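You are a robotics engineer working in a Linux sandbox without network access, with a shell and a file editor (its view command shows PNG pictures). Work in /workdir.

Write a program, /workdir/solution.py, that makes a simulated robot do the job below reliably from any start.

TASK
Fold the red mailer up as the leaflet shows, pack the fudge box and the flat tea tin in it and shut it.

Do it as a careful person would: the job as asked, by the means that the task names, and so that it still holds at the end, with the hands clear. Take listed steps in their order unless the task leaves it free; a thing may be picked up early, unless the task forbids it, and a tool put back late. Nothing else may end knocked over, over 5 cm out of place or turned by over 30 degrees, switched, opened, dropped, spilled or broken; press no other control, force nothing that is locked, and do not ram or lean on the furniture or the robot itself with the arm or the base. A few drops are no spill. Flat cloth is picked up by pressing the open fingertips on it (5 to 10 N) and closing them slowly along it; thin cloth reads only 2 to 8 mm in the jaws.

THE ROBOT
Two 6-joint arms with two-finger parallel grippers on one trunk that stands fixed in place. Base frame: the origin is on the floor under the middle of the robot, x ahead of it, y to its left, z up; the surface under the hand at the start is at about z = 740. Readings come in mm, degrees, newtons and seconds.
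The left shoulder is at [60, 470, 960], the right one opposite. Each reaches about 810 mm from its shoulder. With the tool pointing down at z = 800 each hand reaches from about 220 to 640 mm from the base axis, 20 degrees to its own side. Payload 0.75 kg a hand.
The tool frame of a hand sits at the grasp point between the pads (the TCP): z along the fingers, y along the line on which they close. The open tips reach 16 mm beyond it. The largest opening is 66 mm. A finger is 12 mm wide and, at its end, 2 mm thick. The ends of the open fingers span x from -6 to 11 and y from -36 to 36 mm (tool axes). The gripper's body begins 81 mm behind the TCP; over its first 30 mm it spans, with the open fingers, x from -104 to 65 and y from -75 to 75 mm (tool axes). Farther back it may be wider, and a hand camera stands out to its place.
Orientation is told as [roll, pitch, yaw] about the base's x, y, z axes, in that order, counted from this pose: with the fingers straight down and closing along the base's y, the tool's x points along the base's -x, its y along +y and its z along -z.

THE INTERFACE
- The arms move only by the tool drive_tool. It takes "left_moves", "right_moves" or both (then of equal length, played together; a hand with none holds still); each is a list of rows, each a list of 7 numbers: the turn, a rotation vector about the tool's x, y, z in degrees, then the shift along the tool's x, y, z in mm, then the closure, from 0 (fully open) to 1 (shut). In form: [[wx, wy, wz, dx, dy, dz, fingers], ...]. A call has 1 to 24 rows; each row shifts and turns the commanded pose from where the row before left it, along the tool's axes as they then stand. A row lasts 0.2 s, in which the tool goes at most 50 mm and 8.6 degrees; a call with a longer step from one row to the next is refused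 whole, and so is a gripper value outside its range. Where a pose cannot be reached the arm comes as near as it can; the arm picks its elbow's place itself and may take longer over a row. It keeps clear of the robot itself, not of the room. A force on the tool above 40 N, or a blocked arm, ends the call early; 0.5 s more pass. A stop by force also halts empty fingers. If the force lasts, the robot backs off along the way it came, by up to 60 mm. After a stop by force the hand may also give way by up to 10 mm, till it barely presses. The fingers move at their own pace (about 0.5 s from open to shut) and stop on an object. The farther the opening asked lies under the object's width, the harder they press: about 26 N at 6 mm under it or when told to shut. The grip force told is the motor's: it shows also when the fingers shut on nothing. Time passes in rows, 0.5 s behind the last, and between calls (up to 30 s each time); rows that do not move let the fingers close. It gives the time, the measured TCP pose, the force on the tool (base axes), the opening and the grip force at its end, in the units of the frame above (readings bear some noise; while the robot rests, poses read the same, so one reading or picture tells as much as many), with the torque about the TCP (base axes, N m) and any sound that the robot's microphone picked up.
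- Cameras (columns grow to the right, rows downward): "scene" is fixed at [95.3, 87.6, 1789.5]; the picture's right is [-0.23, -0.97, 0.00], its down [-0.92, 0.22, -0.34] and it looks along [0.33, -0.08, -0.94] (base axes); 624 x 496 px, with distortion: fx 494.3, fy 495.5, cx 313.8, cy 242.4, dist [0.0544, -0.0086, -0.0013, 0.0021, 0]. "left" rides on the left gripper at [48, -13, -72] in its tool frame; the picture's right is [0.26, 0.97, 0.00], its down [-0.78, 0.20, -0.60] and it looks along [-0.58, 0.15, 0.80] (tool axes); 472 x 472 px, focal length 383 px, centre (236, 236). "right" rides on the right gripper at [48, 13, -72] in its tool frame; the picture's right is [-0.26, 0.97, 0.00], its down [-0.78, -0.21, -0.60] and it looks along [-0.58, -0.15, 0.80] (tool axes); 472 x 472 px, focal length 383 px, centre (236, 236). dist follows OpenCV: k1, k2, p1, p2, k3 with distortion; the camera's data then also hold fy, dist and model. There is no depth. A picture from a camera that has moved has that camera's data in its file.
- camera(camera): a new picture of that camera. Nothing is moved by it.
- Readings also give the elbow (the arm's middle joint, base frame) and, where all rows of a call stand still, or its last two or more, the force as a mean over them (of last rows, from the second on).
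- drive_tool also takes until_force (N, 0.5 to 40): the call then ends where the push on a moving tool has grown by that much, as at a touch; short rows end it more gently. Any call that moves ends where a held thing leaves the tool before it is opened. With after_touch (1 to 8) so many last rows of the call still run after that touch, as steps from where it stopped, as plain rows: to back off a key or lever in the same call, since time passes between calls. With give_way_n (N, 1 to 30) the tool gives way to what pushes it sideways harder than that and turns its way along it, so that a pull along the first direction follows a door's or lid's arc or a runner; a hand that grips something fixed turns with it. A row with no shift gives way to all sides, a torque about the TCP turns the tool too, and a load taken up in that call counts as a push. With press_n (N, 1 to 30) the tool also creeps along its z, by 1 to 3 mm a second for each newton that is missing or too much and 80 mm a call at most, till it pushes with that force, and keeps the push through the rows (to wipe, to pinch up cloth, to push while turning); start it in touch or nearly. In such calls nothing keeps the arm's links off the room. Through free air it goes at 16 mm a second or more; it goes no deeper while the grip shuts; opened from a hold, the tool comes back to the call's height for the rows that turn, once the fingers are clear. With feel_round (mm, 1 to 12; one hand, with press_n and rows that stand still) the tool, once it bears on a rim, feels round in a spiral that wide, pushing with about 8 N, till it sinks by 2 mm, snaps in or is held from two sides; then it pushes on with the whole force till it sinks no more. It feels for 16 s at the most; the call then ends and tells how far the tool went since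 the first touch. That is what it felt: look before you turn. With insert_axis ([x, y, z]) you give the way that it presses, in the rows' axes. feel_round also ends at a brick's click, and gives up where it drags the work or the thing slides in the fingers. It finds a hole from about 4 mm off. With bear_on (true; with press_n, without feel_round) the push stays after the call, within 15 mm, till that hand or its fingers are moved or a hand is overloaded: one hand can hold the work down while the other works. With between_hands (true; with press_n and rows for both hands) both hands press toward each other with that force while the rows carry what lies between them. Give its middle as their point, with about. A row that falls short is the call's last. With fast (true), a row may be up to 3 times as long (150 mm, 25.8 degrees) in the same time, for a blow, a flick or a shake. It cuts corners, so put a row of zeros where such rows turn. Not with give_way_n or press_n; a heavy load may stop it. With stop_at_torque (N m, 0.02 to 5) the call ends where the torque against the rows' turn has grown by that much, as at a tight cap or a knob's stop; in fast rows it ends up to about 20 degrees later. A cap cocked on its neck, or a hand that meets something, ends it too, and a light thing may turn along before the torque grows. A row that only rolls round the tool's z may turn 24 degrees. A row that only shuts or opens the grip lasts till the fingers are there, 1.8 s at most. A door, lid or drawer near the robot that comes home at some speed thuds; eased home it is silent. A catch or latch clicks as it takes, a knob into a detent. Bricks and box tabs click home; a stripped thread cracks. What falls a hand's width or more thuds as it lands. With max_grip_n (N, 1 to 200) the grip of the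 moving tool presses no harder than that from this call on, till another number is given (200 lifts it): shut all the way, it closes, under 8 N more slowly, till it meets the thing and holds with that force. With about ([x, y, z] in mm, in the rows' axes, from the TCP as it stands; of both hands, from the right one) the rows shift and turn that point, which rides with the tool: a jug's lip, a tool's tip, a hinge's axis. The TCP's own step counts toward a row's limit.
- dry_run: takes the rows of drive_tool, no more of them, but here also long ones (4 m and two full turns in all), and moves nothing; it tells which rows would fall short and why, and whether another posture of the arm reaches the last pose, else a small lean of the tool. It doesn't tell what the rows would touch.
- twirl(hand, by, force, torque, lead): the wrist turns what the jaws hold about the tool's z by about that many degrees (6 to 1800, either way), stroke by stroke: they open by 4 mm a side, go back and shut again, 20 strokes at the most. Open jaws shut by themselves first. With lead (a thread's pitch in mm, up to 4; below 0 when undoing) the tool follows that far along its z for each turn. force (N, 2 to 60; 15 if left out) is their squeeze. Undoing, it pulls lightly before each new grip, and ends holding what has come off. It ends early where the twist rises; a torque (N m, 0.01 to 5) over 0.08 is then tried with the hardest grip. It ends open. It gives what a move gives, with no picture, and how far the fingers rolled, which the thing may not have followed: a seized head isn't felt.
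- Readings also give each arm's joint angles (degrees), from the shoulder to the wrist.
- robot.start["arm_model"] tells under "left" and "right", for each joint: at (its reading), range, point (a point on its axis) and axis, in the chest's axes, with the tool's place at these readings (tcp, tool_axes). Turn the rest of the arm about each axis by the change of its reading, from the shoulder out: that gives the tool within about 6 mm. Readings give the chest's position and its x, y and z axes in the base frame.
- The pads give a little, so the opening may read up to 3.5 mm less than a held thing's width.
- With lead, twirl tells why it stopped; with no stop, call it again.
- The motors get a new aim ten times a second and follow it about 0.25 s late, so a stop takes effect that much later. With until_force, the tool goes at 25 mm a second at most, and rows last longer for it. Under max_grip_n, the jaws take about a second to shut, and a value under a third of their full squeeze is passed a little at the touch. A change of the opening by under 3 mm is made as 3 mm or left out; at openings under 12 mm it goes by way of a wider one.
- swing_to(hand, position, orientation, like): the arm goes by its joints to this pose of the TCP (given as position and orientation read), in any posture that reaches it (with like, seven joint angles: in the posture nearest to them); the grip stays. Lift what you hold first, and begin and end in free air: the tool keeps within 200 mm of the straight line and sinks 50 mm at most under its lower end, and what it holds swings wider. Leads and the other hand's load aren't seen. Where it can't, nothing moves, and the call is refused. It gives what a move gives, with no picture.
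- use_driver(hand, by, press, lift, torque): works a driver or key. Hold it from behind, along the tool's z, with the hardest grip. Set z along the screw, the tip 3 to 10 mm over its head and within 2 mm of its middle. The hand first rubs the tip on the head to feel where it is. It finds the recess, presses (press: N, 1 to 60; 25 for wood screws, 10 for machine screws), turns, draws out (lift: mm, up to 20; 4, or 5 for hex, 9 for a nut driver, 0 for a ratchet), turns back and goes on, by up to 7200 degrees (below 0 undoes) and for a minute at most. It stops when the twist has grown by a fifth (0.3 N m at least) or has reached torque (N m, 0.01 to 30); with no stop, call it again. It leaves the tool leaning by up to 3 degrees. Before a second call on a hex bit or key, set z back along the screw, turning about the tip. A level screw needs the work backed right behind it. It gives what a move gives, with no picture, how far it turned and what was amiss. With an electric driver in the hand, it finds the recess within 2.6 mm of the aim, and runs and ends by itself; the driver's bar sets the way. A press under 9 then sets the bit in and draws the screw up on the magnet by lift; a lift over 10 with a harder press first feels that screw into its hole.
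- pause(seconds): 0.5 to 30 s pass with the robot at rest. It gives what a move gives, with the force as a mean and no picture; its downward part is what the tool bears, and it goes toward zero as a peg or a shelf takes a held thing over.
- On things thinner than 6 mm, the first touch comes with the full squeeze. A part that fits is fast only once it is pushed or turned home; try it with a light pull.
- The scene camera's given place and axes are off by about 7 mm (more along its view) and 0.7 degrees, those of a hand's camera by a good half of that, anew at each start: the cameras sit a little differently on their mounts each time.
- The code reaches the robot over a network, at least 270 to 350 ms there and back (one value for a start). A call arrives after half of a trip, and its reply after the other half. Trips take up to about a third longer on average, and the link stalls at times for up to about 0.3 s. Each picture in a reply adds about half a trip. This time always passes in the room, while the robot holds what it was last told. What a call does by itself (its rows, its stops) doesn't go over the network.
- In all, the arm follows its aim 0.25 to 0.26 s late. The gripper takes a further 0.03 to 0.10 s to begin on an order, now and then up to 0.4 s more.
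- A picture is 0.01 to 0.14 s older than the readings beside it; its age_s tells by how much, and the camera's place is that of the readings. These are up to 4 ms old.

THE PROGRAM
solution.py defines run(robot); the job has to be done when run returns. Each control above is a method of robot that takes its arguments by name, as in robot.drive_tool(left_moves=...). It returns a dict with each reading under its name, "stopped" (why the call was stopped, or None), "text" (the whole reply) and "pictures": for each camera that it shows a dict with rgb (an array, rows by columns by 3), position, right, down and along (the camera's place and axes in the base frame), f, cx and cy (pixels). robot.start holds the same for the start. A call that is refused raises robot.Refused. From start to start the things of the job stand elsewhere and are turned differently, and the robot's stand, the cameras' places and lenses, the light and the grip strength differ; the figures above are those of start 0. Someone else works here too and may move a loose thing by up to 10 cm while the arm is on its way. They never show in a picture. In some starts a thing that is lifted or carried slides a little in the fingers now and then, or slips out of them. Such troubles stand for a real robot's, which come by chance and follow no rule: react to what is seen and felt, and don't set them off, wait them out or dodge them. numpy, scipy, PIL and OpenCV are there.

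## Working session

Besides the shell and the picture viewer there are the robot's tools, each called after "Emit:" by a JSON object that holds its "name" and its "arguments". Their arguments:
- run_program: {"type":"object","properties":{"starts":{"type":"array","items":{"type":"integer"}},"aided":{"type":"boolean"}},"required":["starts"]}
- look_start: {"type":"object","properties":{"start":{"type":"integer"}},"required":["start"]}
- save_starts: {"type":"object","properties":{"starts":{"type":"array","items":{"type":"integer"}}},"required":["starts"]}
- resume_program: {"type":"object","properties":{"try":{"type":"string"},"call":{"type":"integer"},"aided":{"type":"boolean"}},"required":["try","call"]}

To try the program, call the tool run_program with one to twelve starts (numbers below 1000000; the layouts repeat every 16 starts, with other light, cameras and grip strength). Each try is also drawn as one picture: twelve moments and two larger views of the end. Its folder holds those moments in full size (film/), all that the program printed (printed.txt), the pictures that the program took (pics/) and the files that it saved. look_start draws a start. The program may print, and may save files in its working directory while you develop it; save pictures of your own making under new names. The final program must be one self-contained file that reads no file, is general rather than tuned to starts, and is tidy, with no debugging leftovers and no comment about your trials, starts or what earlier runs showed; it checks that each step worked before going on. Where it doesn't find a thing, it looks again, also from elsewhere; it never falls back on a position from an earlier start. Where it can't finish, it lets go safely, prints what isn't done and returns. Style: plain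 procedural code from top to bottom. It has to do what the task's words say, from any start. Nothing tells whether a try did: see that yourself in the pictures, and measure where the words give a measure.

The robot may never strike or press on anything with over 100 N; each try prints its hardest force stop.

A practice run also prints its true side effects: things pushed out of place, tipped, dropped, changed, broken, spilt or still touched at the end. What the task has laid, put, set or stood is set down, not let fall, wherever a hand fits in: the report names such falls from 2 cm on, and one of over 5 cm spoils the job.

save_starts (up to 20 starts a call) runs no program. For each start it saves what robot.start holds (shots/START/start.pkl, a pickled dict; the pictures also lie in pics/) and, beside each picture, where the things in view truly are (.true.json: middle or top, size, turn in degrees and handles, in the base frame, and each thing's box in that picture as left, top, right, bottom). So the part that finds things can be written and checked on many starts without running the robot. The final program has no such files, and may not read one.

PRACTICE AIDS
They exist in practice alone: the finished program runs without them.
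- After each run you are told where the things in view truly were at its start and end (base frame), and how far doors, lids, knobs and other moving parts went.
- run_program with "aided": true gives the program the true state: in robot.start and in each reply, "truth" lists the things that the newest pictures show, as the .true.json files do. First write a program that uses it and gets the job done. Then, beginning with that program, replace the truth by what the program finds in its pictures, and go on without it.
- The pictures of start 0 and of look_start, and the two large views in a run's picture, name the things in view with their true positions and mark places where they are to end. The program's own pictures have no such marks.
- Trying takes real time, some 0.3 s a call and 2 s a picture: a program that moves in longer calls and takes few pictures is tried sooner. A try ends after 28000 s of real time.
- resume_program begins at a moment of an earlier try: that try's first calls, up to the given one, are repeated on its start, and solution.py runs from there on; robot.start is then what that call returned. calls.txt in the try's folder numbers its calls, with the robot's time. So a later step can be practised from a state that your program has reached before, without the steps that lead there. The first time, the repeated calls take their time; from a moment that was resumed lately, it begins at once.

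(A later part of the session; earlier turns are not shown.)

```bash
cd /workdir; cat src/35_survey.py dev/harness.py
```

```text
def slab(name):
    """A panel as a solid: its bounding planes (normal and place), which of them are red, and points along its edges."""
    _, out, _, outline = PANELS[name]
    creases = [-out] + [way for parent, way, _, _ in PANELS.values() if parent == name]
    planes, red, edges = [[0, 0, 1, CARD], [0, 0, -1, 0]], [True, True], []
    for a, b in zip(outline, np.roll(outline, 1, 0)):
        normal = unit(np.cross(b - a, UP))
        normal *= np.sign(normal @ (a - outline.mean(0)))
        planes.append([*normal, normal @ a])
        red.append(any(normal @ way > 0.999 for way in creases))
        count = int(np.linalg.norm(b - a) / 7) + 1
        edges += [[a + k * (b - a) + face * CARD * UP, unit(b - a)]
                  for k in (np.arange(count) + 0.5) / count for face in (-0.5, 0.5)]
    return np.array(planes), np.array(red), np.array(edges)


SLABS = {name: slab(name) for name in PANELS}
FOLDS = list(PANELS)[1:]


def room_poses(box, folds):
    return {name: (rot_z(box[2]) @ axes, to_room(origin, box)) for name, (axes, origin) in panel_poses(folds).items()}


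def trace(place, rays, poses, behind=None):
    """For rays from a camera: how near the first panel is that they meet (0 for none), and whether it is red there."""
    near, red = (np.zeros(len(rays)), np.zeros(len(rays), bool)) if behind is None else map(np.copy, behind)
    for name, (axes, origin) in poses.items():
        planes, painted, _ = SLABS[name]
        normals = planes[:, :3] @ axes.T
        gaps = planes[:, 3] + normals @ (origin - place)
        nearness = (normals / gaps[:, None]).astype(np.float32) @ rays.T.astype(np.float32)
        entry = nearness[gaps < 0].min(0)
        hit = np.flatnonzero((entry > near) & (entry > nearness[gaps > 0].max(0)))
        near[hit], red[hit] = entry[hit], painted[gaps < 0][nearness[:, hit][gaps < 0].argmin(0)]
    return near, red


def rays_through(picture, pixels):
    return sight_lines(picture, pixels) @ picture["axes"].T


def weigh_colours(picture):
    """Adds to a picture its redness, where it is dark grey like the arms, and how much each pixel speaks for card."""
    rgb = gaussian_filter(picture["rgb"].astype(np.float32), (0.7, 0.7, 0))
    red, bright = redness(picture["rgb"])
    grey = rgb[..., 0] < 1.25 * rgb[..., 2] + 8
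    arm = (bright < np.where(grey, 0.6, 0.3) * np.median(bright[~grey])) & (red < 0.2)
    if picture["name"] in SIDE:
        arm |= STATE[picture["name"]]["fingers"]
    picture.update(red=red, arm=arm.astype(np.float32), card=np.clip((red - 0.2) / 0.06, -1, 1) * ~grey * ~arm)


def search_place(scene, box, folds, reach=160, turns=range(-40, 41, 4)):
    """The place and turn, near the given ones, where the mailer covers the most red and the least wood."""
    cells = np.stack(np.meshgrid(*[np.arange(-300 - reach, 301 + reach, 4.0)] * 2), -1)
    points = np.dstack([cells + box[:2], np.full(cells.shape[:2], TABLE + CARD)])
    view = sample(scene["card"], project(scene, points)).astype(np.float32)
    rays = points[reach // 4:-reach // 4, reach // 4:-reach // 4].reshape(-1, 3) - scene["place"]
    found = []
    for change in turns:
        shape = trace(scene["place"], rays, room_poses(box + change * UP, folds))[1].reshape(151, 151)
        _, score, _, corner = cv2.minMaxLoc(cv2.matchTemplate(view, shape.astype(np.float32), cv2.TM_CCORR))
        found.append((score, *(4 * np.array(corner) - reach), change))
    return box + max(found)[1:]


def hangs_on(name, others):
    return name is not None and (name in others or hangs_on(PANELS[name][0], others))


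def search_fold(pictures, box, folds, name):
    """The folds with one panel, or a whole side wall, at the angle that fits the pictures best."""
    options = [{name: a} for a in range(-30, {"lid": 91, "tuck": 121}.get(name, 151), 3)]
    if name.endswith("outer"):
        options = [{name: a, name.replace("outer", "top"): b, name.replace("outer", "inner"): b}
                   for a in range(0, 91, 10) for b in range(0, 91, 6)]
    moving = [other for other in FOLDS if hangs_on(other, [name])]
    poses = room_poses(box, folds)
    options = [{}] + options
    tried = [{other: pose for other, pose in room_poses(box, {**folds, **option}).items() if other in moving} for option in options]
    corners = np.array([np.vstack([PANELS[other][3] @ axes.T + origin for other, (axes, origin) in t.items()]) for t in tried])
    scores = np.where(corners[..., 2].min(1) < TABLE - 6, -np.inf, 0.0)
    for picture in pictures:
        step, seen = 1 if picture["name"] == "scene" else 2, project(picture, corners).reshape(-1, 2)
        low, high = np.clip([seen.min(0), seen.max(0)], 0, np.array(picture["card"].shape[::-1]) - 1).astype(int)
        pixels = np.mgrid[low[0]:high[0] + 1:step, low[1]:high[1] + 1:step].reshape(2, -1).T
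        rays, card = rays_through(picture, pixels), picture["card"][pixels[:, 1], pixels[:, 0]]
        rest = trace(picture["place"], rays, {other: pose for other, pose in poses.items() if other not in moving})
        for k in np.flatnonzero(np.isfinite(scores)):
            scores[k] += card[trace(picture["place"], rays, tried[k], rest)[1]].sum()
    scores += [25 * (not option) + 10 * (not any(option.values())) for option in options]
    return {**folds, **options[np.argmax(scores)]}


def edge_points(poses):
    return np.vstack([SLABS[name][2] @ axes.T + [origin, np.zeros(3)] for name, (axes, origin) in poses.items()])


def match_edges(picture, poses, reach):
    """Edge points of the model where red should end in a picture, their normals, and where it does end (or nan)."""
    points, ways = edge_points(poses).transpose(1, 0, 2)
    pixels = project(picture, points)
    along = project(picture, points + ways) - pixels
    normals = along[:, ::-1] * [1, -1] / np.linalg.norm(along, axis=1)[:, None]
    (near, red), (near_too, red_too) = [trace(picture["place"], rays_through(picture, pixels + side * 0.3 * normals), poses)
                                        for side in (-1, 1)]
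    depth = (points - picture["place"]) @ picture["axes"][:, 2]
    framed = np.all((pixels > 3) & (pixels < np.array(picture["red"].shape[::-1]) - 4), axis=1)
    chosen = np.flatnonzero((red != red_too) & (np.maximum(near, near_too) * (depth - 6) < 1) & framed
                            & (sample(picture["arm"], pixels) < 0.5))
    pixels, normals = pixels[chosen], normals[chosen] * np.where(red[chosen], 1, -1)[:, None]
    t = np.arange(-reach - 2, reach + 2.1, 0.5)
    lines = pixels[:, None] + t[:, None] * normals[:, None]
    red, arm = np.minimum(sample(picture["red"], lines), 0.36), sample(picture["arm"], lines)
    fall = (red[:, 1:-7] - red[:, 7:-1]) * (red[:, 1:-7] > 0.2) * (np.maximum(arm[:, 8:], arm[:, 4:-4]) < 0.5)
    best = np.argmax(fall * (1 - 0.5 * (t[4:-4] / reach) ** 2), axis=1)
    found = sharpen(picture["red"], lines[np.arange(len(best)), best + 4], normals)
    return chosen, normals, np.where(fall[np.arange(len(best)), best] > 0.06, (found * normals).sum(1), np.nan)


def fit_mailer(pictures, box, folds, rounds, leeway):
    """Brings the model's edges onto those in the pictures; a hand's camera may turn a little for it.

    Gives the pictures as turned, the mailer's place, its folds, and the share of the edges that agree."""
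    start = np.r_[box, [folds.get(name, 0.0) for name in FOLDS], np.zeros(3 * len(pictures))]
    lying = {name for name, (axes, origin) in panel_poses(folds).items() if (PANELS[name][3] @ axes[2] + origin[2]).max() < 8}
    spread = np.r_[10, 10, 5, [leeway / (8 if name in lying | STATE["locked"] else 1) for name in FOLDS],
                   np.repeat([0.01 if picture["name"] == "scene" else 0.3 for picture in pictures], 3)]

    def unpack(x):
        turns = x[3 + len(FOLDS):].reshape(-1, 3)
        return room_poses(x[:3], dict(zip(FOLDS, x[3:]))), [dict(p, axes=p["axes"] @ turn(v)) for p, v in zip(pictures, turns)]

    def misfit(x):
        poses, views = unpack(x)
        points = edge_points(poses)[:, 0]
        return np.concatenate([(project(view, points[chosen]) * normals).sum(1) - found
                               for view, (chosen, normals, found) in zip(views, matches)])

    x = start
    for reach in rounds:
        poses, views = unpack(x)
        matches = [match_edges(view, poses, max(2, reach / 2) if view["name"] == "scene" else reach) for view in views]
        x = fit(lambda x: np.nan_to_num(misfit(x)), start, spread, [reach / 5], 2, x)
    DEBUG.update(views=unpack(x)[1], poses=unpack(x)[0], matches=matches, x=x)
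    return unpack(x)[1], x[:3], dict(zip(FOLDS, x[3:])), np.mean(np.abs(misfit(x)) < 1.5)


DEBUG = {}


def measure(pictures, box, folds, names):
    """The mailer's place and folds, and how well they agree with the pictures; it looks farther while they agree ill."""
    for picture in pictures:
        weigh_colours(picture)
    best = box, folds, 0.0
    for moved, doubted in ((False, names), (True, names), (True, FOLDS), (True, FOLDS)):
        place, angles = best[:2] if doubted is FOLDS and best[2] > 0.45 else (box, folds)
        if moved:
            place = search_place(pictures[0], box, angles)
        views, place = fit_mailer(pictures, place, angles, [14, 9, 6], 0.1)[:2]
        views, place, angles, agreement = fit_mailer(views, place, angles, [9, 6, 4, 3], 4.0)
        for _ in range(2):
            before = angles
            for name in doubted:
                if name not in STATE["locked"] and not name.endswith(("top", "inner")):
                    angles = search_fold(views, place, angles, name)
            if angles == before:
                break
            views, place, angles, agreement = fit_mailer(views, place, angles, [9, 6, 4, 3], 4.0)
        best = max(best, (place, angles, agreement), key=lambda found: found[2])
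        if best[2] > (0.62 if moved else 0.76):
            break
    return best


import pickle, os, traceback
np.set_printoptions(linewidth=220, suppress=True, precision=1)
DEV = dict(n=0, truth=None, log=[], parts={})
SHORT = {'front wall':'F','back wall':'B','lid':'LID','tuck flap':'TUCK'}
for _s in ('left','right'):
    for _a,_b in (('front ear','fe'),('back ear','be'),('outer wall','out'),('wall top','top'),('inner wall','in'),('lid wing','wing')): SHORT[_s+' '+_a]=_s[0].upper()+_b
def note_(*a):
    line=' '.join(map(str,a)); open('log.txt','a').write(line+'\n')
    if not DEV.get('quiet'): print(line)
class Spy:
    def __init__(s, r): s.r=r; s.start=r.start; s.Refused=r.Refused; DEV['truth']=r.start.get('truth')
    def __getattr__(s, name):
        def call(**k):
            r=getattr(s.r,name)(**k); DEV['n']+=1
            if r.get('truth') is not None: DEV['truth']=r['truth']; angles()
            if r.get('stopped'): note_('   !!',DEV['n'],r['stopped'][:150])
            odd={a:b for a,b in r.items() if not a.startswith(('left','right','chest')) and a not in('stopped','text','clock','truth','pictures','taken')}
            odd.pop('stops so far',0); odd={a:b for a,b in odd.items() if not a.startswith('stopped')}
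            if odd: note_('   ##',DEV['n'],odd)
            return r
        return call
def angles():
    t=DEV['truth'] or []; o={SHORT[a['name'][11:]]:a['now'] for a in t if 'now' in a}
    for side,S in (('left','L'),('right','R')):
        w=[a for a in t if a['name'][11:]==side+' inner wall']
        if w and S+'top' not in o and S+'out' in o and w[0].get('handles'):
            w=w[0]; d=np.array(w['handles'][0])-w['pivot']; out=np.cross(UP,w['axis']); tot=np.degrees(np.arctan2(d[2],d@out))%360
            o[S+'top']=wrap(tot-o[S+'out']-o[S+'in'])
    DEV['parts'].update(o)
    m=[(a['centre'],a['yaw'],a['tilt']) for a in t if a['name']=='red mailer']
    return ' '.join(f'{k}={v:.0f}' for k,v in sorted(o.items()) if abs(v)>=2 and not (k[1:] in ('in','out','top','be','fe') and DEV.get('terse') and abs(v-90)<7))+(' box %.0f %.0f %.0f yaw %.0f tilt %.0f'%(*m[0][0],m[0][1],m[0][2]) if m else '')
def say(tag='',hands=(),at=TIP):
    s=''
    for h in ([hands] if isinstance(hands,str) else hands):
        p,ax=wanted_pose(h); s+=f' {h[0]}:{to_box(true_point(h,at))} e{(true_point(h,at)-p-ax@at)@rot_z(STATE["box"][2])} F{np.round(force_on(h)@rot_z(STATE["box"][2]))}'
    line=f'[{DEV["n"]} {STATE["reply"].get("clock",0):.0f}s] {tag}{s} | {angles()}'
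    open('log.txt','a').write(line+'\n'); pickle.dump((STATE,DEV['n'],DEV['truth'],DEV['parts']),open(f'{DEV["n"]}.ck','wb'))
    if not DEV.get('quiet'): print(line)
def snap(robot,cam,name):
    p=look(robot,cam); cv2.imwrite(f'{name}.png',p['rgb'][...,::-1]); pickle.dump((p,DEV['truth'],{k:v for k,v in STATE.items()}),open(name+'.pic','wb')); return p
def checkpoint(name):
    print('CHECKPOINT',name,'call',DEV['n'],'clock',STATE['reply'].get('clock')); pickle.dump((STATE,DEV['n'],DEV['truth'],DEV['parts']),open(name+'.ck','wb'))
def restore(path):
    s,DEV['n'],DEV['truth'],*p=pickle.load(open('/workdir/runs/'+path+'.ck','rb')); STATE.update(s); DEV['parts'].update(*p); STATE['folds']=defaultdict(float,STATE.get('folds',{}))
def run(robot):
    try: main(Spy(robot))
    except Failed as e: print('FAILED',e)
    except Exception: print(traceback.format_exc()[-900:])
def bx(v): return rot_z(STATE['box'][2])@np.array(v,float)
def stn(p,ax,**k):
    if 'push' in k: k['push']=bx(k['push'])
    return station(to_room(p),ax,**k)
def goto(robot,h,p,ax,gap=0.0,at=TIP):
    swing_joints(robot,{h:[inverse(h,to_room(p)-ax@at,ax,STATE[h]['want'])]},gap=gap)
def hyst(robot,h):
    q0=STATE[h]['want'].copy(); out=[]
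    for w in [1,.6,.2,-.2,-.5,-.8,-1.1,-1.4,-1.8,-1.2,-.6,0,.5,.8,1.1,1.4,1.8,-1,1,-1]:
        STATE[h]['way']=np.full(6,float(w)); send(robot,{h:[(*aim_for(h),1.0)]*2}); print(w,np.round((true_joints(h)-q0)/FRICTION,1))
    STATE[h]['way']=-np.ones(6)
PIV={'front wall':(0,-51.5),'back wall':(0,51.5),'left outer wall':(-88,0),'right outer wall':(88,0)}
def tbox():
    t=DEV['truth']; m=[a for a in t if a['name']=='red mailer']
    if not m: return None
    A=[(0,0)];B=[m[0]['centre'][:2]]
    for a in t:
        if a['name'][11:] in PIV: A.append(PIV[a['name'][11:]]); B.append(a['pivot'][:2])
    A=np.array(A,float);B=np.array(B,float)
    return fit(lambda b:(A@rot_z(b[2])[:2,:2].T+b[:2]-B).ravel(),[*m[0]['centre'][:2],m[0]['yaw']],[5,5,.5],[1],3)
def track():
    b=tbox()
    if b is None: return
    if 'gauge' not in STATE: STATE['gauge']=STATE['box']-b
    STATE['box']=b+STATE['gauge']
LONG={'F':'front','B':'back','LID':'lid','TUCK':'tuck'}
for _s in ('left','right'):
    for _a,_b in (('front ear','fe'),('back ear','be'),('outer','out'),('top','top'),('inner','in'),('wing','wing')): LONG[_s[0].upper()+_b]=_s+' '+_a
def seen(robot,**k):
    """truth stands in for vision; k = expected (for dry runs)"""
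    angles(); track(); STATE['folds'].update({LONG[a]:b for a,b in DEV['parts'].items()})

def tpos(h,at=TIP):
    b=tbox()
    return to_box(true_point(h,at),b+STATE['gauge']) if b is not None else None
def stepwise(robot,routes,tag='',**k):
    for i in range(max(map(len,routes.values()))):
        move(robot,{h:[r[i]] for h,r in routes.items()},rest=0,**k)
        s=''
        for h in SIDE:
            at=routes[h][i]['at'] if h in routes else TIP; p,ax=wanted_pose(h)
            s+=f' {h[0]}:{tpos(h,at)} e{(true_point(h,at)-p-ax@at)@rot_z(STATE["box"][2])} F{np.round(force_on(h)@rot_z(STATE["box"][2]))}'
        print(f'{tag}{i}{s} | {angles()}')

def true_item(name):
    t=[a for a in DEV['truth'] if a['name'].startswith(name)]
    if t: DEV['item'+name]=(t[0]['centre'],t[0]['yaw'],t[0]['tilt'])
    c,yaw,tilt=DEV['item'+name]; b=STATE['box']-STATE['gauge']
    return np.r_[to_room(to_box(c,b))[:2],yaw+STATE['gauge'][2]]
def items_said():
    b=STATE['box']-STATE['gauge']
    note_('   items',[(a['name'][:5],to_box(a['centre'],b).round(),round(wrap(a['yaw']-b[2],180)),a['tilt']) for a in DEV['truth'] if a['name'][0]=='f'])


def keep(robot,cams,tag,extra=None):
    """pictures with the truth that goes with them"""
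    import copy
    pics=[]; tr={}; DEV['fresh']={}
    for c in cams:
        pics.append(look(robot,c)); old=dict(DEV['parts']); DEV['parts'].clear(); angles(); DEV['fresh'].update(DEV['parts']); DEV['parts'].update({**old,**DEV['fresh']})
        for a in DEV['truth'] or []: tr[a['name']]=a
    DEV['truth']=list(tr.values()); angles()
    pickle.dump(dict(pics=[dict(p,rgb=cv2.imencode('.png',p['rgb'])[1]) for p in pics],truth=DEV['truth'],parts=dict(DEV['parts']),fresh=DEV['fresh'],tbox=tbox(),state=copy.deepcopy(STATE),tag=tag,extra=extra),open(f'v{DEV["n"]:03d}.set','wb'))
    return pics
def survey(robot,hands,names=()):
    keep(robot,['scene',*hands],'survey',names); track(); STATE['folds'].update({LONG[a]:b for a,b in DEV['parts'].items()})
def locate_item(robot,cam,name):
    keep(robot,[cam],'item',name)
    if 'gauge' not in STATE: track()
    STATE['items'][name]=true_item(name.split()[0])
def is_packed(robot,name,bottom):
    items_said(); return np.abs(to_box([*true_item(name.split()[0])[:2],0])[:2]).max()<40
```

```bash
cd /workdir; cat src/40_acts.py src/45_place.py src/50_walls.py src/55_ears.py
```

```text
# ---------------------------------------------------------------- working on the mailer

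def along_box(v):
    return rot_z(STATE["box"][2]) @ np.array(v, float)


def tool(fingers, x):
    """Tool axes from directions in the mailer's frame."""
    return frame(along_box(fingers), along_box(x))


def own(hand, v):
    """A point or direction that is told for the right hand, mirrored for the left."""
    return np.array(v, float) * [END[hand], 1, 1]


def leaning(hand, tilt, toward, roll):
    """Axes of a tool whose top leans to the heading `toward` and whose x has the heading `roll`.

    Headings count from the hand's own end of the mailer (0) to the lid (90)."""
    if hand == "left":
        toward, roll = 180 - toward, 180 - roll
    return rot_z(STATE["box"][2] + toward) @ rot_y(tilt) @ rot_z(roll - toward - 180) @ TOOL_DOWN


def spot(point, axes, at=TIP, gap=None, push=(0, 0, 0)):
    """A station in the mailer's frame."""
    return station(to_room(point), axes, at, gap, along_box(push))


def shifted(goal, by=(0, 0, 0), back=0.0, **changes):
    """A station without its push, moved in the mailer's frame and drawn back along the fingers."""
    return dict(goal, **{"point": goal["point"] + along_box(by) - back * goal["axes"][:, 2], "push": np.zeros(3), **changes})


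def here(hand):
    return station(true_point(hand), wanted_pose(hand)[1])


def tip_place(hand, at=TIP):
    return to_box(true_point(hand, at))


def bent(name, angle):
    """The folds with one panel at an angle; an inner wall shares its angle with the narrow wall top."""
    if name.endswith("inner"):
        top = np.interp(angle, [0, 105], [0, 90])
        return {**STATE["folds"], name: angle - top, name.replace("inner", "top"): top}
    return {**STATE["folds"], name: angle}


def crease(name, folds):
    """A panel's crease at its middle, the way out along the panel, and the way that its inner face looks."""
    _, out, place, _ = PANELS[name]
    axes, origin = panel_poses(folds)[name]
    return origin + axes @ (out * place + UP * CARD / 2), axes @ out, axes @ UP


def go_aloft(robot, hand):
    swing_joints(robot, {hand: [np.r_[ALOFT, STATE[hand]["want"][3:]]]}, rest=0)


def travel_to(robot, hand, q, gap=None):
    """Takes a free hand to a posture; the wrist turns high up at the side."""
    now = STATE[hand]["want"]
    postures = [np.r_[ALOFT, now[3:]], np.r_[ALOFT, q[3:]], q]
    if q[4] * now[4] < 0:
        middle = np.r_[ALOFT, (now[3:] + q[3:]) / 2]
        middle[4] = 25 * np.sign(now[4])
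        swing_joints(robot, {hand: [postures.pop(0), middle]}, rest=0)
        swing_to(robot, hand, np.r_[middle[:4], 25 * np.sign(q[4]), middle[5]])
    swing_joints(robot, {hand: postures}, gap=gap)
    if np.linalg.norm(lag(hand)) > 12:
        say("resync", hand)
        swing_to(robot, hand, q)


def travel(robot, hand, goal, near=(0, 0, 0, 0, 60, 0)):
    """Takes a free hand to a station, in the posture nearest to `near`."""
    q = inverse(hand, goal["point"] - goal["axes"] @ goal["at"], goal["axes"], near)
    if not within_limits(q):
        raise Failed(f"the {hand} arm cannot reach {np.round(goal['point'])}")
    travel_to(robot, hand, q, goal["gap"])


def watch(robot, hands, *names):
    """Brings free hands to where they see the mailer from the side, and measures it; the named folds may be far off."""
    for hand in hands:
        if np.abs(STATE[hand]["want"] - WATCHING).max() > 0.1:
            travel_to(robot, hand, WATCHING, 66.0)
    survey(robot, hands, names)


def lies_at(place, within):
    return np.all(np.abs((STATE["box"] - place) * [1, 1, 0] + wrap(STATE["box"][2] - place[2]) * UP) < within)


def check_hold(robot, holder, *names):
    """Looks whether the mailer is still where the holding hand went for it."""
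    before = STATE["box"]
    watch(robot, [OTHER[holder]], *names)
    if not lies_at(before, [14, 14, 8]):
        raise Failed("the mailer has moved")


def check_grip(hand, what):
    if not 1.0 < opening(hand) < 5:
        raise Failed(f"the {hand} hand has missed the {what}")


def leading_corner(axes, way=-UP):
    """The corner of the shut fingertips that comes first when they move along `way` in the mailer's frame."""
    return TIP + [5, 1.5, 0] * np.clip(5 * along_box(way) @ axes, -1, 1)


def finger_tip(axes, side, gap):
    """The inner edge of the tip of that open finger which lies towards `side`."""
    return TIP + [0, np.sign(axes[:, 1] @ along_box(side)) * gap / 2, 0]


def hold_down(robot, hand, place, lean, push=(0, 0, -14), above=(0, 0, 90)):
    axes = leaning(hand, *lean)
    goal = spot(own(hand, place), axes, leading_corner(axes), gap=0.0)
    travel(robot, hand, shifted(goal, own(hand, above)))
    move(robot, {hand: [shifted(goal, 12 * UP)]}, step=15, rest=0)
    move(robot, {hand: [goal, dict(goal, push=along_box(own(hand, push)))]}, step=4)


def lift_off(robot, hands, by=70.0):
    move(robot, {hand: [shifted(here(hand), k * UP) for k in (0, 8, by)] for hand in hands}, step=15)


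def prise_up(robot, hand, name, length, beside, x, top=80.0):
    """Butts an upright fingertip against the edge of a flat panel and lets friction take the panel up."""
    pivot, out, _ = crease(name, bent(name, 0))
    axes = tool(-UP - 0.14 * out, x)
    at = finger_tip(axes, out, 44)
    edge = (pivot + beside + out * length) * [1, 1, 0]
    travel(robot, hand, spot(edge + 6 * out + 70 * UP, axes, at, 44.0))
    move(robot, {hand: [spot(edge + 6 * out + 8 * UP, axes, at)]}, step=15, rest=0)
    move(robot, {hand: [spot(edge + 4 * out, axes, at, push=-2 * UP), spot(edge, axes, at, push=-8 * out - 2 * UP)]}, step=3)
    say("edge", hand, at)
    beside = beside + out * np.clip((tip_place(hand, at) - edge) @ out, -4, 1)
    route = []
    for angle in np.linspace(0, top, 12)[1:]:
        pivot, way, face = crease(name, bent(name, angle))
        route.append(spot(pivot + beside + way * length - face, axes, at, push=-8 * cos(angle) * out - 5 * sin(angle) * UP))
    move(robot, {hand: route}, step=7, rest=0)
    say("top", hand, at)
    move(robot, {hand: [spot(pivot + beside + way * (length + 16), axes, at)]}, step=6)


def let_go(robot, hand, gap=30.0):
    p, axes = wanted_pose(hand)
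    goal = station(p + axes @ TIP, axes)
    move(robot, {hand: [goal, dict(goal, gap=gap)]}, step=3, rest=2)
    move(robot, {hand: [shifted(goal, 30 * UP, 50)]}, step=10, rest=0)


# ---------------------------------------------------------------- bringing the mailer into place

BLANK_PLACE = np.array([333.0, 10, -77])
TRAY_PLACE = np.array([380.0, 0, -90])
BLANK_MIDDLE = np.array([0.0, 40, CARD])
PRESS_SPOTS = np.array([(s * x, y, CARD) for s in (1, -1) for x, y in (
    (118, 15), (65, -28), (35, -80), (65, 80), (55, 135), (20, 150), (55, 180), (20, 15))])


def shove_routes(spots, goal):
    """The ways of two fingertips that first shift the blank and then turn it about its middle."""
    box, middle = STATE["box"], to_room(BLANK_MIDDLE, goal)
    change = wrap(goal[2] - box[2])
    poses = [(to_room(BLANK_MIDDLE), box[2])] + [(middle, box[2] + k * change) for k in np.linspace(0, 1, int(abs(change) / 6) + 2)]
    return {hand: np.array([centre + rot_z(yaw) @ (point - BLANK_MIDDLE) for centre, yaw in poses]) for hand, point in spots.items()}


def shove_merit(spots, goal):
    """How well two fingertips keep apart, within easy reach, and clear of the robot's platform and the leaflet."""
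    routes = shove_routes(spots, goal)
    both = np.vstack(list(routes.values()))
    reach = max(np.linalg.norm((points - shoulder(hand))[:, :2], axis=1).max() for hand, points in routes.items())
    return min((routes["left"] - routes["right"])[:, 1].min() - 90, 4 * (both[:, 0].min() - 250), 4 * (485 - both[:, 0].max()),
               3 * (610 - reach))


def shove(robot, goal):
    """Presses two fingertips on the flat card and slides it to a new place and turn."""
    spots = max(({"left": a, "right": b} for a in PRESS_SPOTS for b in PRESS_SPOTS), key=lambda pair: shove_merit(pair, goal))
    routes, before = {}, STATE["box"]
    for hand, points in shove_routes(spots, goal).items():
        axes = frame([-0.1, -0.45 * SIDE[hand], -1], [-1, 0, 0])
        drags = np.diff(points, axis=0, prepend=points[:1])
        routes[hand] = [station(point, axes, leading_corner(axes), 0.0, 5 * drag / (np.linalg.norm(drag) + 2) - 8 * UP)
                        for point, drag in zip(points, drags)]
        travel(robot, hand, shifted(routes[hand][0], 80 * UP))
    move(robot, {hand: [shifted(routes[hand][0], 12 * UP)] for hand in SIDE}, step=15, rest=0)
    move(robot, {hand: [shifted(routes[hand][0]), routes[hand][0]] for hand in SIDE}, step=4)
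    survey(robot, [])
    if lies_at(before, [14, 14, 8]):
        move(robot, routes, step=12)
        STATE["box"] = goal
    say("shoved", SIDE)
    lift_off(robot, SIDE, 80)
    watch(robot, SIDE)


def carried(goal, box):
    """A station as it would be with the mailer at another place and turn."""
    return dict(goal, point=to_room(to_box(goal["point"]), box), axes=rot_z(box[2] - STATE["box"][2]) @ goal["axes"])


def carry(robot, goal):
    """Takes the mailer by its front wall and slides it to a new place and turn."""
    hand = "left" if STATE["box"][1] > 30 else "right"
    pivot, up, _ = crease("front", STATE["folds"])
    grip = spot(pivot + own(hand, [32, 0, 0]) + 41 * up, leaning(hand, 12, -40, 180), gap=26.0)
    travel(robot, hand, shifted(grip, 70 * UP))
    move(robot, {hand: [grip, dict(grip, gap=0.0)]}, step=7, rest=3)
    say("grip", hand)
    check_grip(hand, "front wall")
    grip = carried(grip, goal)
    move(robot, {hand: [dict(grip, gap=0.0)]}, step=8, swing=3, rest=2)
    STATE["box"] = goal
    move(robot, {hand: [grip, shifted(grip, 70 * UP)]}, step=8, rest=0)
    say("carried", hand)
    watch(robot, SIDE)


def bring_to(robot, place, within):
    for _ in range(8):
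        if lies_at(place, within):
            return
        change = wrap(place[2] - STATE["box"][2])
        yaw = STATE["box"][2] + change / np.ceil(abs(change) / 80 + 0.01)
        if STATE["folds"]["front"] > 50:
            carry(robot, place)
        else:
            shove(robot, np.r_[(to_room(BLANK_MIDDLE, place) - rot_z(yaw) @ BLANK_MIDDLE)[:2], wrap(yaw)])
    raise Failed("the mailer cannot be slid into place")


def place_tray(robot):
    bring_to(robot, TRAY_PLACE, [12, 17, 4])


# ---------------------------------------------------------------- front and back wall

# For wall angles of 0, 30, 60, 90, 120, 140 and 160: the ear's angle, and the fingers' slant within the ear's plane.
WALL_ANGLES = [0, 30, 60, 90, 120, 140, 160]
EAR_GRIPS = {"front": ([45, 40, 25, 0, -12, -24, -34], [0, 15, 32, 45, 45, 42, 37], -1, [0, 0, 0, 90, 50, -50]),
             "back": ([45, 40, 25, 0, -20, -30, -35], [0, 15, 28, 30, 30, 28, 24], 1, [0, 0, 0, -110, -50, 150])}


def ear_grip(wall, angle, ear=None, gap=None, down=0.0):
    """The right hand on a wall's right ear, close to the ear's crease."""
    ears, slants, flip, _ = EAR_GRIPS[wall]
    slant, name = np.interp(angle, WALL_ANGLES, slants), f"right {wall} ear"
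    folds = {wall: angle, name: np.interp(angle, WALL_ANGLES, ears) if ear is None else ear}
    (pivot, up, _), out = crease(wall, folds), crease(name, folds)[1]
    axes = tool(-out * cos(slant) - up * sin(slant), flip * (out * sin(slant) - up * cos(slant)))
    return spot(pivot + [85, 0, 0] + 42 * up + 11 * out, axes, gap=gap, push=-down * UP)


def raise_wall(robot, wall, top=150.0):
    """Takes a wall by its ear and bends it far enough over that it springs back to about upright."""
    name, folds = f"right {wall} ear", STATE["folds"]
    bring_to(robot, BLANK_PLACE, [8, 14, 6])
    hold_down(robot, "left", [25, -4, CARD], (22, -2, 180))
    say("hold", "left")
    check_hold(robot, "left")
    if folds[wall] < 25 and folds[name] < 30:
        prise_up(robot, "right", name, 46.8, 65 * PANELS[wall][1], [0, -1, 0], 95)
        folds[name] = 45.0
        lift_off(robot, ["right"], 50)
        check_hold(robot, "left", name)
        if folds[name] < 25:
            raise Failed(f"the {name} has not come up")
    start, middle = max(folds[wall], 0.0), max(folds[wall], 60.0)
    grip = ear_grip(wall, start, folds[name], 17.0)
    travel(robot, "right", shifted(grip, 50 * UP, 55), EAR_GRIPS[wall][3])
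    move(robot, {"right": [shifted(grip, back=55)]}, step=12, rest=0)
    move(robot, {"right": [grip]}, step=6)
    say("around", "right")
    move(robot, {"right": [dict(grip, gap=0.0)]}, step=2, rest=3)
    say(f"grip {opening('right')}", "right")
    check_grip("right", name)
    move(robot, {"right": [ear_grip(wall, a, down=a / 12) for a in np.linspace(start, middle, 11)[1:]]}, step=5)
    folds.update({wall: 60, name: 25})
    say("60", "right")
    move(robot, {"left": [shifted(here("left"), by) for by in ([0, 0, 0], [0, 0, 10], [-25, 0, 80], [-170, 0, 130])]}, step=20)
    move(robot, {"right": [ear_grip(wall, a, down=np.interp(a, [120, top], [5, 10])) for a in np.linspace(middle, top, 16)[1:]]},
         step=5, rest=3)
    dwell(robot, 12)
    folds.update({wall: top, name: -25})
    say("over", "right")
    move(robot, {"right": [ear_grip(wall, a, down=4) for a in np.linspace(top, 98, 8)[1:]]}, step=6)
    folds.update({wall: 85, name: 3})
    say("back", "right")
    grip = ear_grip(wall, 90, gap=24.0)
    move(robot, {"right": [grip, shifted(grip, back=70)]}, step=8, rest=0)
    move(robot, {"right": [shifted(grip, [40, 0, 70], 70)]}, step=15, rest=0)
    watch(robot, SIDE, wall, name)
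    return folds[wall] > 81


# ---------------------------------------------------------------- ears

# Rows of an ear's angle and the tool's lean at it.
EAR_LEANS = {"front": [(-30, 50, -6, 35), (30, 50, -12, 35), (75, 50, -9, 46), (120, 49, -1, 62), (158, 49, 7, 77)],
             "back": [(-30, 48, 30, 146), (30, 46, 19, 128), (75, 46, 4, 110), (120, 47, -8, 93), (158, 48, -18, 77)]}


def lean_at(table, angle):
    columns = np.array(table, float).T
    return [np.interp(angle, columns[0], column) for column in columns[1:]]


def ear_push(hand, wall, angle, force=0.0):
    """The shut fingertips low on the outside of an ear, where they cannot bend its wall back."""
    name = f"{hand} {wall} ear"
    _, out, face = crease(name, {wall: 90, name: angle})
    axes = leaning(hand, *lean_at(EAR_LEANS[wall], angle))
    clear = CARD / 2 + np.abs(along_box(face) @ axes) @ [5, 1.5, 0]
    point = own(hand, [85, 52.5 * PANELS[wall][1][1], np.interp(angle, [30, 158], [14, 9.5])]) + 36 * out - clear * face
    return spot(point, axes, gap=0.0, push=force * face)


def fold_ear(robot, hand, wall, top=158.0):
    """Pushes an ear round until it nearly lies along its wall, so that it springs back to about square."""
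    name = f"{hand} {wall} ear"
    start = ear_push(hand, wall, -30)
    travel(robot, hand, shifted(start, 20 * UP, 70), [0, 0, 0, -90, -50, -40])
    move(robot, {hand: [start]}, step=10, rest=0)
    STATE["folds"][name] = top
    move(robot, {hand: [ear_push(hand, wall, a, np.interp(a, [0, 90], [0, 3])) for a in np.linspace(-30, top, 21)[1:]]},
         step=7, rest=2)
    say(f"{wall} {top}", hand)
    back = [ear_push(hand, wall, a) for a in np.linspace(top, 72, 8)[1:]]
    STATE["folds"][name] = 87.0
    move(robot, {hand: back + [shifted(back[-1], back=90)]}, step=12, swing=8, rest=0)


def fold_ears(robot, hand):
    names = {wall: f"{hand} {wall} ear" for wall in ("front", "back")}
    place_tray(robot)
    hold_down(robot, OTHER[hand], [30, -6, CARD], (16, -30, 90))
    say("hold", OTHER[hand])
    check_hold(robot, OTHER[hand])
    for wall, name in names.items():
        if STATE["folds"][name] < 72:
            fold_ear(robot, hand, wall)
    lift_off(robot, [OTHER[hand]], 90)
    watch(robot, SIDE, *names.values())
    return all(STATE["folds"][name] >= 72 for name in names.values())
```

```bash
cd /workdir; cat src/60_rolls.py src/65_items.py src/70_pack.py
```

```text
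# ---------------------------------------------------------------- the double side walls

def side_parts(hand):
    return [f"{hand} {part}" for part in ("outer", "top", "inner")]


def on_inner_wall(hand, outer, inner, radius):
    """A point on the outside of an inner wall, and the way that the wall folds there."""
    name = f"{hand} inner"
    pivot, way, face = crease(name, {**bent(name, inner), f"{hand} outer": outer})
    return pivot + radius * way - face * CARD / 2, face


def lift_side(robot, hand):
    """Prises an inner wall off the table and, by its root, stands the outer wall up."""
    name, folds = f"{hand} inner", STATE["folds"]
    for tries in range(4):
        if sum(folds[part] for part in side_parts(hand)) > 28:
            break
        if tries == 3:
            raise Failed(f"the {name} wall does not come up")
        prise_up(robot, hand, name, 55.7, [0, -30, 0], [0, 1, 0], 95)
        folds.update(zip(side_parts(hand), (5, 20, 20)))
        say("prised", hand)
        lift_off(robot, [hand], 50)
        check_hold(robot, OTHER[hand], *side_parts(hand))
        say("seen")
    axes, route = leaning(hand, 50, -5, 45), []
    for outer, inner in zip(np.linspace(8, 83, 10), np.linspace(46, 52, 10)):
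        point, face = on_inner_wall(hand, outer, inner, 12)
        route.append(spot(point + [0, -10, 0], axes, leading_corner(axes, face), 0.0, face * outer / 30))
    travel(robot, hand, shifted(route[0], own(hand, [60, 0, 30]), 30), [0, 0, 0, -90, -50, -40])
    move(robot, {hand: [shifted(route[0], own(hand, [50, 0, -4])), shifted(route[0])] + route[1:]}, step=7)
    say("lifted", hand)
    folds.update({f"{hand} outer": 40, f"{hand} top": 33, name: 4})
    move(robot, {hand: [shifted(goal) for goal in route[:2:-1]] + [shifted(route[3], back=70)]}, step=10)


def grip_front(robot, hand):
    """Holds the mailer down by its front wall, with the wall upright."""
    axes = leaning(hand, 24, 0, 180)
    pivot, up, _ = crease("front", STATE["folds"])
    grip = spot(pivot + own(hand, [42, 0, 0]) + 40 * up, axes, gap=36.0)
    travel(robot, hand, shifted(grip, 70 * UP))
    STATE["folds"]["front"] = 90.0
    upright = spot(pivot + own(hand, [42, 0, 40]), axes, gap=0.0)
    move(robot, {hand: [grip, upright]}, step=7, rest=3)
    check_grip(hand, "front wall")
    move(robot, {hand: [dict(upright, push=-10 * UP)]})


def straighten_back(robot, hand):
    """Draws the back wall upright by a folded ear, so that an inner wall can pass it."""
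    name, route = f"{hand} back ear", []
    for angle in (STATE["folds"]["back"], 93):
        folds = {"back": angle, name: 88}
        (pivot, up, _), out = crease("back", folds), crease(name, folds)[1]
        route.append(spot(pivot + own(hand, [85, 0, 0]) + 30 * up + 34 * out, leaning(hand, angle - 60, -88, 90), gap=0.0))
    travel(robot, hand, shifted(route[0], back=70, gap=30.0))
    move(robot, {hand: [dict(route[0], gap=30.0), route[0]]}, step=7, rest=3)
    check_grip(hand, name)
    STATE["folds"]["back"] = 93.0
    move(robot, {hand: [route[1], dict(route[1], push=-10 * UP)]}, step=4, swing=4)
    say("straight", hand)
    let_go(robot, hand)
    STATE["folds"]["back"] = 85.0
    watch(robot, SIDE, "back")


# The way of the inner fingertip over a side wall. Columns: its distance from the mailer's middle and its height, the
# tool's lean outward and to the front, the push inward and downward, and the opening. Bearing close to the crease, the
# fingertip draws the narrow wall top along, which would else leave the whole fold to the inner wall's crease.
ROLL_WAY = [(160, 52, 15, 8, 0, 0, 17.5), (136, 53, 15, 8, 1, 0, 17.5), (113.5, 66, 20, 5, 1, 0, 17.5),
            (97, 70.5, 24, 2, 1, 0, 17.5), (84, 71, 27, 1, 3, 1, 17.5), (77.5, 66.5, 27, 1, 4, 5, 17.5),
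            (74.5, 60, 27, 1, 3, 6, 17.5), (74.5, 54, 27, 1, 1, 6, 17.5), (74.5, 47, 20, 4, 0, 6, 17.5),
            (69, 33, 8, 10, 0, 2, 23.0), (65, 16, 0, 16, 0, 0, 25.0), (84.5, 16, 0, 16, 0, 0, 0.0)]


def astride(hand, x, z, outward, frontward, inward, down, gap):
    lean = rot_x(frontward) @ rot_y(END[hand] * outward)
    axes = tool(lean @ -UP, lean @ [0, 1, 0])
    return spot(own(hand, [x, max(-6 - 0.35 * z, -24), z]), axes, finger_tip(axes, own(hand, [-1, 0, 0]), gap), gap,
                own(hand, [-inward, 0, -down]))


def pinch_side(robot, hand):
    """Wipes an inner wall down with the open jaws, pinches it against the outer one and lets go again."""
    route = [astride(hand, *row) for row in ROLL_WAY]
    travel(robot, hand, shifted(route[0], back=40))
    move(robot, {hand: route[:2]}, step=8, rest=0)
    say("at", hand, route[0]["at"])
    for k, goal in enumerate(route[2:]):
        move(robot, {hand: [goal]}, step=4)
        say(f"roll {k + 2} gap {opening(hand)}", hand, goal["at"])
        if lag(hand)[2] > 18:
            move(robot, {hand: [shifted(here(hand)), shifted(route[4], 25 * UP, gap=30.0)]}, rest=0)
            raise Failed(f"the {hand} inner wall does not go down")
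    squeeze(robot, hand, 0.0)
    say(f"shut {opening(hand)}", hand)
    limit_grip(robot, hand, 7)
    say(f"light {opening(hand)} {STATE['reply'][hand + '_grasp_force']}", hand)
    for z, down in ((14, 5), (11, 10), (9, 13)):
        move(robot, {hand: [astride(hand, 84.5, z, 0, 16, 0, down, 0.0)]}, step=1.5, rest=2)
        say(f"slide {opening(hand)} {STATE['reply'][hand + '_grasp_force']}", hand)
    limit_grip(robot, hand)
    move(robot, {hand: [astride(hand, 72, z, 0, 16, 0, 0, 26.0) for z in (15, 78)]}, step=8, rest=0)


def press_top(robot, hand):
    """Presses with the edge of the shut fingertips across a side wall's top, so that its tab goes home."""
    top = spot(own(hand, [81, -6, 62]), leaning(hand, 18, -95, 55), gap=0.0)
    move(robot, {hand: [shifted(top, 20 * UP), shifted(top, 10 * UP)]}, step=8, swing=8, rest=0)
    say("above", hand)
    move(robot, {hand: [top, dict(top, push=-8 * UP)]}, step=4, rest=2)
    say("pressed", hand)
    move(robot, {hand: [shifted(top), shifted(top, 60 * UP)]}, step=10, rest=0)


def roll_side(robot, hand):
    """Stands a side wall up and rolls its inner wall in, until the tab clicks into its slot."""
    folds, holder, names = STATE["folds"], OTHER[hand], side_parts(hand)
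    place_tray(robot)
    if folds["back"] < 84 and folds[f"{holder} outer"] < 20:
        straighten_back(robot, holder)
    grip_front(robot, holder)
    say("hold", holder)
    check_hold(robot, holder)
    if folds[names[0]] < 25:
        lift_side(robot, hand)
        check_hold(robot, holder, *names)
        if folds[names[0]] < 25:
            raise Failed(f"the {hand} side wall has not come up")
    clicks = STATE["clicks"]
    pinch_side(robot, hand)
    press_top(robot, hand)
    folds.update(zip(names, (90, 92, 88)), back=89)
    say("rolled", hand)
    let_go(robot, holder)
    watch(robot, SIDE, *names)
    return STATE["clicks"] > clicks and folds[names[0]] > 80


# ---------------------------------------------------------------- finding the items

SIZES = {"fudge box": (100, 52, 17), "flat tea tin": (90, 54, 17)}
WOOD, RED = (175, 135, 85), (95, 28, 24)
LIKENESS = 0.62


def shades(rgb):
    """Colours in a form to which the light only adds."""
    red, green, blue = np.moveaxis(np.log(np.float32(rgb) + 15), -1, 0)
    return np.stack([2 * (red - green), 3 * (blue - green), green], -1)


def item_look(name, u, v, ground):
    """The shades of an item's top, and of the ground around it, at places along and across it."""
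    def within(length, width, middle=0):
        return (np.abs(u) < length / 2) & (np.abs(v - middle) < width / 2)

    rgb = np.full((*u.shape, 3), ground)
    if name == "fudge box":
        layers = [(within(100, 52), (210, 190, 155)), (within(93, 45), (125, 92, 62)), (within(89, 41), (210, 190, 155)),
                  (within(78, 7, 7) | within(44, 5, -11), (172, 146, 114))]
    else:
        layers = [(within(90, 54), (55, 120, 58)), (np.hypot(u / 36.5, v / 20) < 1, (205, 200, 178))]
    for area, colour in layers:
        rgb[area] = colour
    return shades(rgb)


def find_item(picture, name, middle, reach, top, ground=WOOD, margin=8):
    """The place and turn of an item whose top is level at the height `top`, within `reach` of `middle`, or None."""
    image, free = shades(picture["rgb"]), np.ones(picture["rgb"].shape[:2])
    if picture["name"] in SIDE:
        free[STATE[picture["name"]]["fingers"]] = 0

    def seen(image, points):
        pixels = project(picture, np.insert(points, 2, top, axis=-1)).astype(np.float32)
        return cv2.remap(image, pixels[..., 0], pixels[..., 1], cv2.INTER_LINEAR)

    def grid(x, y, cell):
        return np.stack(np.meshgrid(np.arange(-x, x + 1, cell), np.arange(-y, y + 1, cell)), -1)

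    def likeness(place):
        points = places @ rot_z(place[2])[:2, :2].T + place[:2]
        weight, there = seen(free, points)[..., None] + 1e-9, seen(image, points)
        a, b = [each - (each * weight).sum((0, 1)) / weight.sum() for each in (there, wanted)]
        return (a * b * weight).sum() / np.sqrt((a * a * weight).sum() * (b * b * weight).sum() + 1e-9) * min(1, 2 * weight.mean())

    points = grid(reach[0] + 58, reach[1] + 58, 2.0) + middle[:2]
    view, known = seen(image, points), seen(free, points) > 0.5
    view[~known] = np.median(view[known], axis=0) if known.any() else 0
    found = []
    for yaw in range(0, 360, 8):
        u, v = np.moveaxis(grid(58, 58, 1.0) @ rot_z(yaw)[:2, :2], -1, 0)
        template = gaussian_filter(item_look(name, u, v, ground), (1, 1, 0))[::2, ::2]
        _, score, _, (column, row) = cv2.minMaxLoc(cv2.matchTemplate(view, template, cv2.TM_CCOEFF_NORMED))
        found.append((score, *points[row + 29, column + 29], yaw))
    places = grid(SIZES[name][0] // 2 + margin, SIZES[name][1] // 2 + margin, 1.0)
    wanted = gaussian_filter(item_look(name, places[..., 0], places[..., 1], ground), (1, 1, 0))
    starts = [np.add(place[1:], [0, 0, half]) for place in sorted(found)[-2:] for half in (0, 180)]
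    best = min((minimize(lambda place: -likeness(place), start, method="Nelder-Mead",
                         options=dict(initial_simplex=start + 3 * np.eye(4, 3), xatol=0.2, fatol=1)) for start in starts),
               key=lambda result: result.fun)
    DEBUG["item"] = -best.fun, best.x
    return best.x if -best.fun > LIKENESS else None


# ---------------------------------------------------------------- packing

GRIP_HEIGHT = 6.0
ASIDE = 385.0


def item_grip(hand, place, bottom=0.0, gap=None, slant=0.0):
    """The jaws across the width of an item that lies at (x, y, turn) in the room; the tool leans along its length."""
    axes = rot_z(place[2]) @ rot_x(slant) @ rot_z(-STATE["box"][2]) @ leaning(hand, 12, 0, 180)
    point = [*place[:2], TABLE + bottom + GRIP_HEIGHT] + rot_z(place[2]) @ own(hand, [4, 0, 0])
    return station(point, axes, gap=gap)


def ease(hand, goal):
    """How far, in mm or degrees, a hand at a station stays from the robot's platform and the ends of its joints."""
    p = goal["point"] - goal["axes"] @ goal["at"]
    q, corners = inverse(hand, p, goal["axes"]), p + HAND_CORNERS @ goal["axes"].T
    if q is None:
        return -np.inf
    return min(np.maximum(corners[:, 0] - 180, corners[:, 2] - 833).min(), (q - LIMITS[:, 0]).min(), (LIMITS[:, 1] - q).min())


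def best_grip(hand, place):
    """Of the ways to take an item, one that is easy and needs little turning on the way to the mailer."""
    grips = [(item_grip(hand, place + [0, 0, half], gap=66.0, slant=slant),
              abs(slant) / 2 + abs(wrap(place[2] + half - TRAY_PLACE[2])) / 40) for half in (0, 180) for slant in (0, 12, -12)]
    return max(grips, key=lambda grip: min(ease(hand, grip[0]), 12) - grip[1])[0]


def holds(hand, name):
    return STATE[hand]["gap"] == 0 and abs(opening(hand) - SIZES[name][1] + 1) < 3.5


def pick(robot, hand, name):
    """Looks at an item from close by, takes it and gives the station of the grip."""
    for _ in range(3):
        place = STATE["items"][name]
        grip = best_grip(hand, place)
        travel(robot, hand, shifted(dict(grip, point=grip["point"] + 55 * grip["axes"][:, 0]), 120 * UP))
        locate_item(robot, hand, name)
        if np.linalg.norm((STATE["items"][name] - place)[:2]) < 25:
            break
    grip = best_grip(hand, STATE["items"][name])
    move(robot, {hand: [shifted(grip, 70 * UP), shifted(grip, 26 * UP)]}, step=15, swing=8)
    say("above", hand)
    aim = dict(grip, point=grip["point"] - 0.8 * lag(hand) * [1, 1, 0])
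    move(robot, {hand: [shifted(aim, 15 * UP), aim]}, step=5)
    say("around", hand)
    if lag(hand)[2] > 6:
        raise Failed(f"a finger has come down on the {name}")
    squeeze(robot, hand, 0.0)
    say(f"grip {opening(hand)}", hand)
    if not holds(hand, name):
        raise Failed(f"the {hand} hand has missed the {name}")
    return dict(grip, gap=0.0)


def set_down(robot, hand, goal):
    move(robot, {hand: [shifted(goal, 8 * UP), dict(goal, push=-2 * UP)]}, step=10, carrying=True)
    squeeze(robot, hand, 66.0)
    move(robot, {hand: [shifted(goal, gap=66.0), shifted(goal, 70 * UP, gap=66.0)]}, step=12, rest=0)


def find_items(robot, *names):
    """Finds items on the table in the scene picture, with the arms out of the way."""
    for hand in SIDE:
        if np.abs(STATE[hand]["want"] - PARKED).max() > 15:
            travel_to(robot, hand, PARKED, 66.0)
    for name in names:
        locate_item(robot, "scene", name)


def in_the_way(name):
    _, y, yaw = STATE["items"][name]
    return abs(y) - np.abs([sin(yaw), cos(yaw)]) @ SIZES[name][:2] / 2 < 285


def move_aside(robot, name):
    """Slides an item out to the side, clear of where the hands will work."""
    if in_the_way(name):
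        hand = "left" if STATE["items"][name][1] > 0 else "right"
        grip = pick(robot, hand, name)
        point = np.array([np.clip(grip["point"][0], 330, 440), SIDE[hand] * ASIDE, grip["point"][2]])
        swing = heading(point - shoulder(hand)) - heading(grip["point"] - shoulder(hand))
        goal = dict(grip, point=point, axes=rot_z(swing) @ grip["axes"])
        move(robot, {hand: [shifted(grip, 8 * UP)]}, rest=0, carrying=True)
        set_down(robot, hand, goal)
        STATE["items"][name][:2] = goal["point"][:2]
        say("aside", hand)
        find_items(robot, name)
    return not in_the_way(name)


def hold_tray(robot, hand):
    """Presses on a side wall's top, with the edge of the fingertips aslant so that it cannot wedge in a crease."""
    hold_down(robot, hand, [88, 0, 61.5], (40, -4, 220), [-2, 0, -12], [70, -25, 60])
    say("hold", hand)
    check_hold(robot, hand)


def put_in(robot, hand, name, bottom):
    """Comes in over the front wall, so that the hand's body presses the lid back, and sets the item down."""
    goal = shifted(item_grip(hand, STATE["box"], bottom), [0, 1.5, 0])
    front = shifted(goal, [0, -45, 84 - bottom])
    move(robot, {hand: [shifted(front, own(hand, [170, 0, 6])), front]}, step=20, swing=8, carrying=True)
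    say("front", hand)
    STATE["folds"]["lid"] = -30.0
    move(robot, {hand: [shifted(goal, [0, -25, 70 - bottom]), shifted(goal, [0, 0, 68 - bottom])]}, step=8, carrying=True)
    say("over", hand)
    move(robot, {hand: [shifted(goal, 12 * UP)]}, step=7, carrying=True)
    say("low", hand)
    move(robot, {hand: [dict(goal, push=-3 * UP)]}, step=3, carrying=True)
    say("down", hand)
    low_enough = lag(hand)[2] < 13
    if low_enough:
        squeeze(robot, hand, SIZES[name][1] + 6)
        say("open", hand)
    move(robot, {hand: [shifted(goal), shifted(goal, [0, 0, 68 - bottom]), front]}, step=8, rest=0)
    STATE["folds"]["lid"] = -4.0
    if not low_enough:
        raise Failed(f"the {name} does not go down into the mailer")


def pack(robot, name, bottom):
    place_tray(robot)
    find_items(robot, name)
    hand = "left" if STATE["items"][name][1] > 0 else "right"
    hold_tray(robot, OTHER[hand])
    grip = pick(robot, hand, name)
    move(robot, {hand: [shifted(grip, 90 * UP)]}, step=12, rest=0, carrying=True)
    put_in(robot, hand, name, bottom)
    lift_off(robot, [OTHER[hand]])
    watch(robot, SIDE)
    return is_packed(robot, name, bottom)
```

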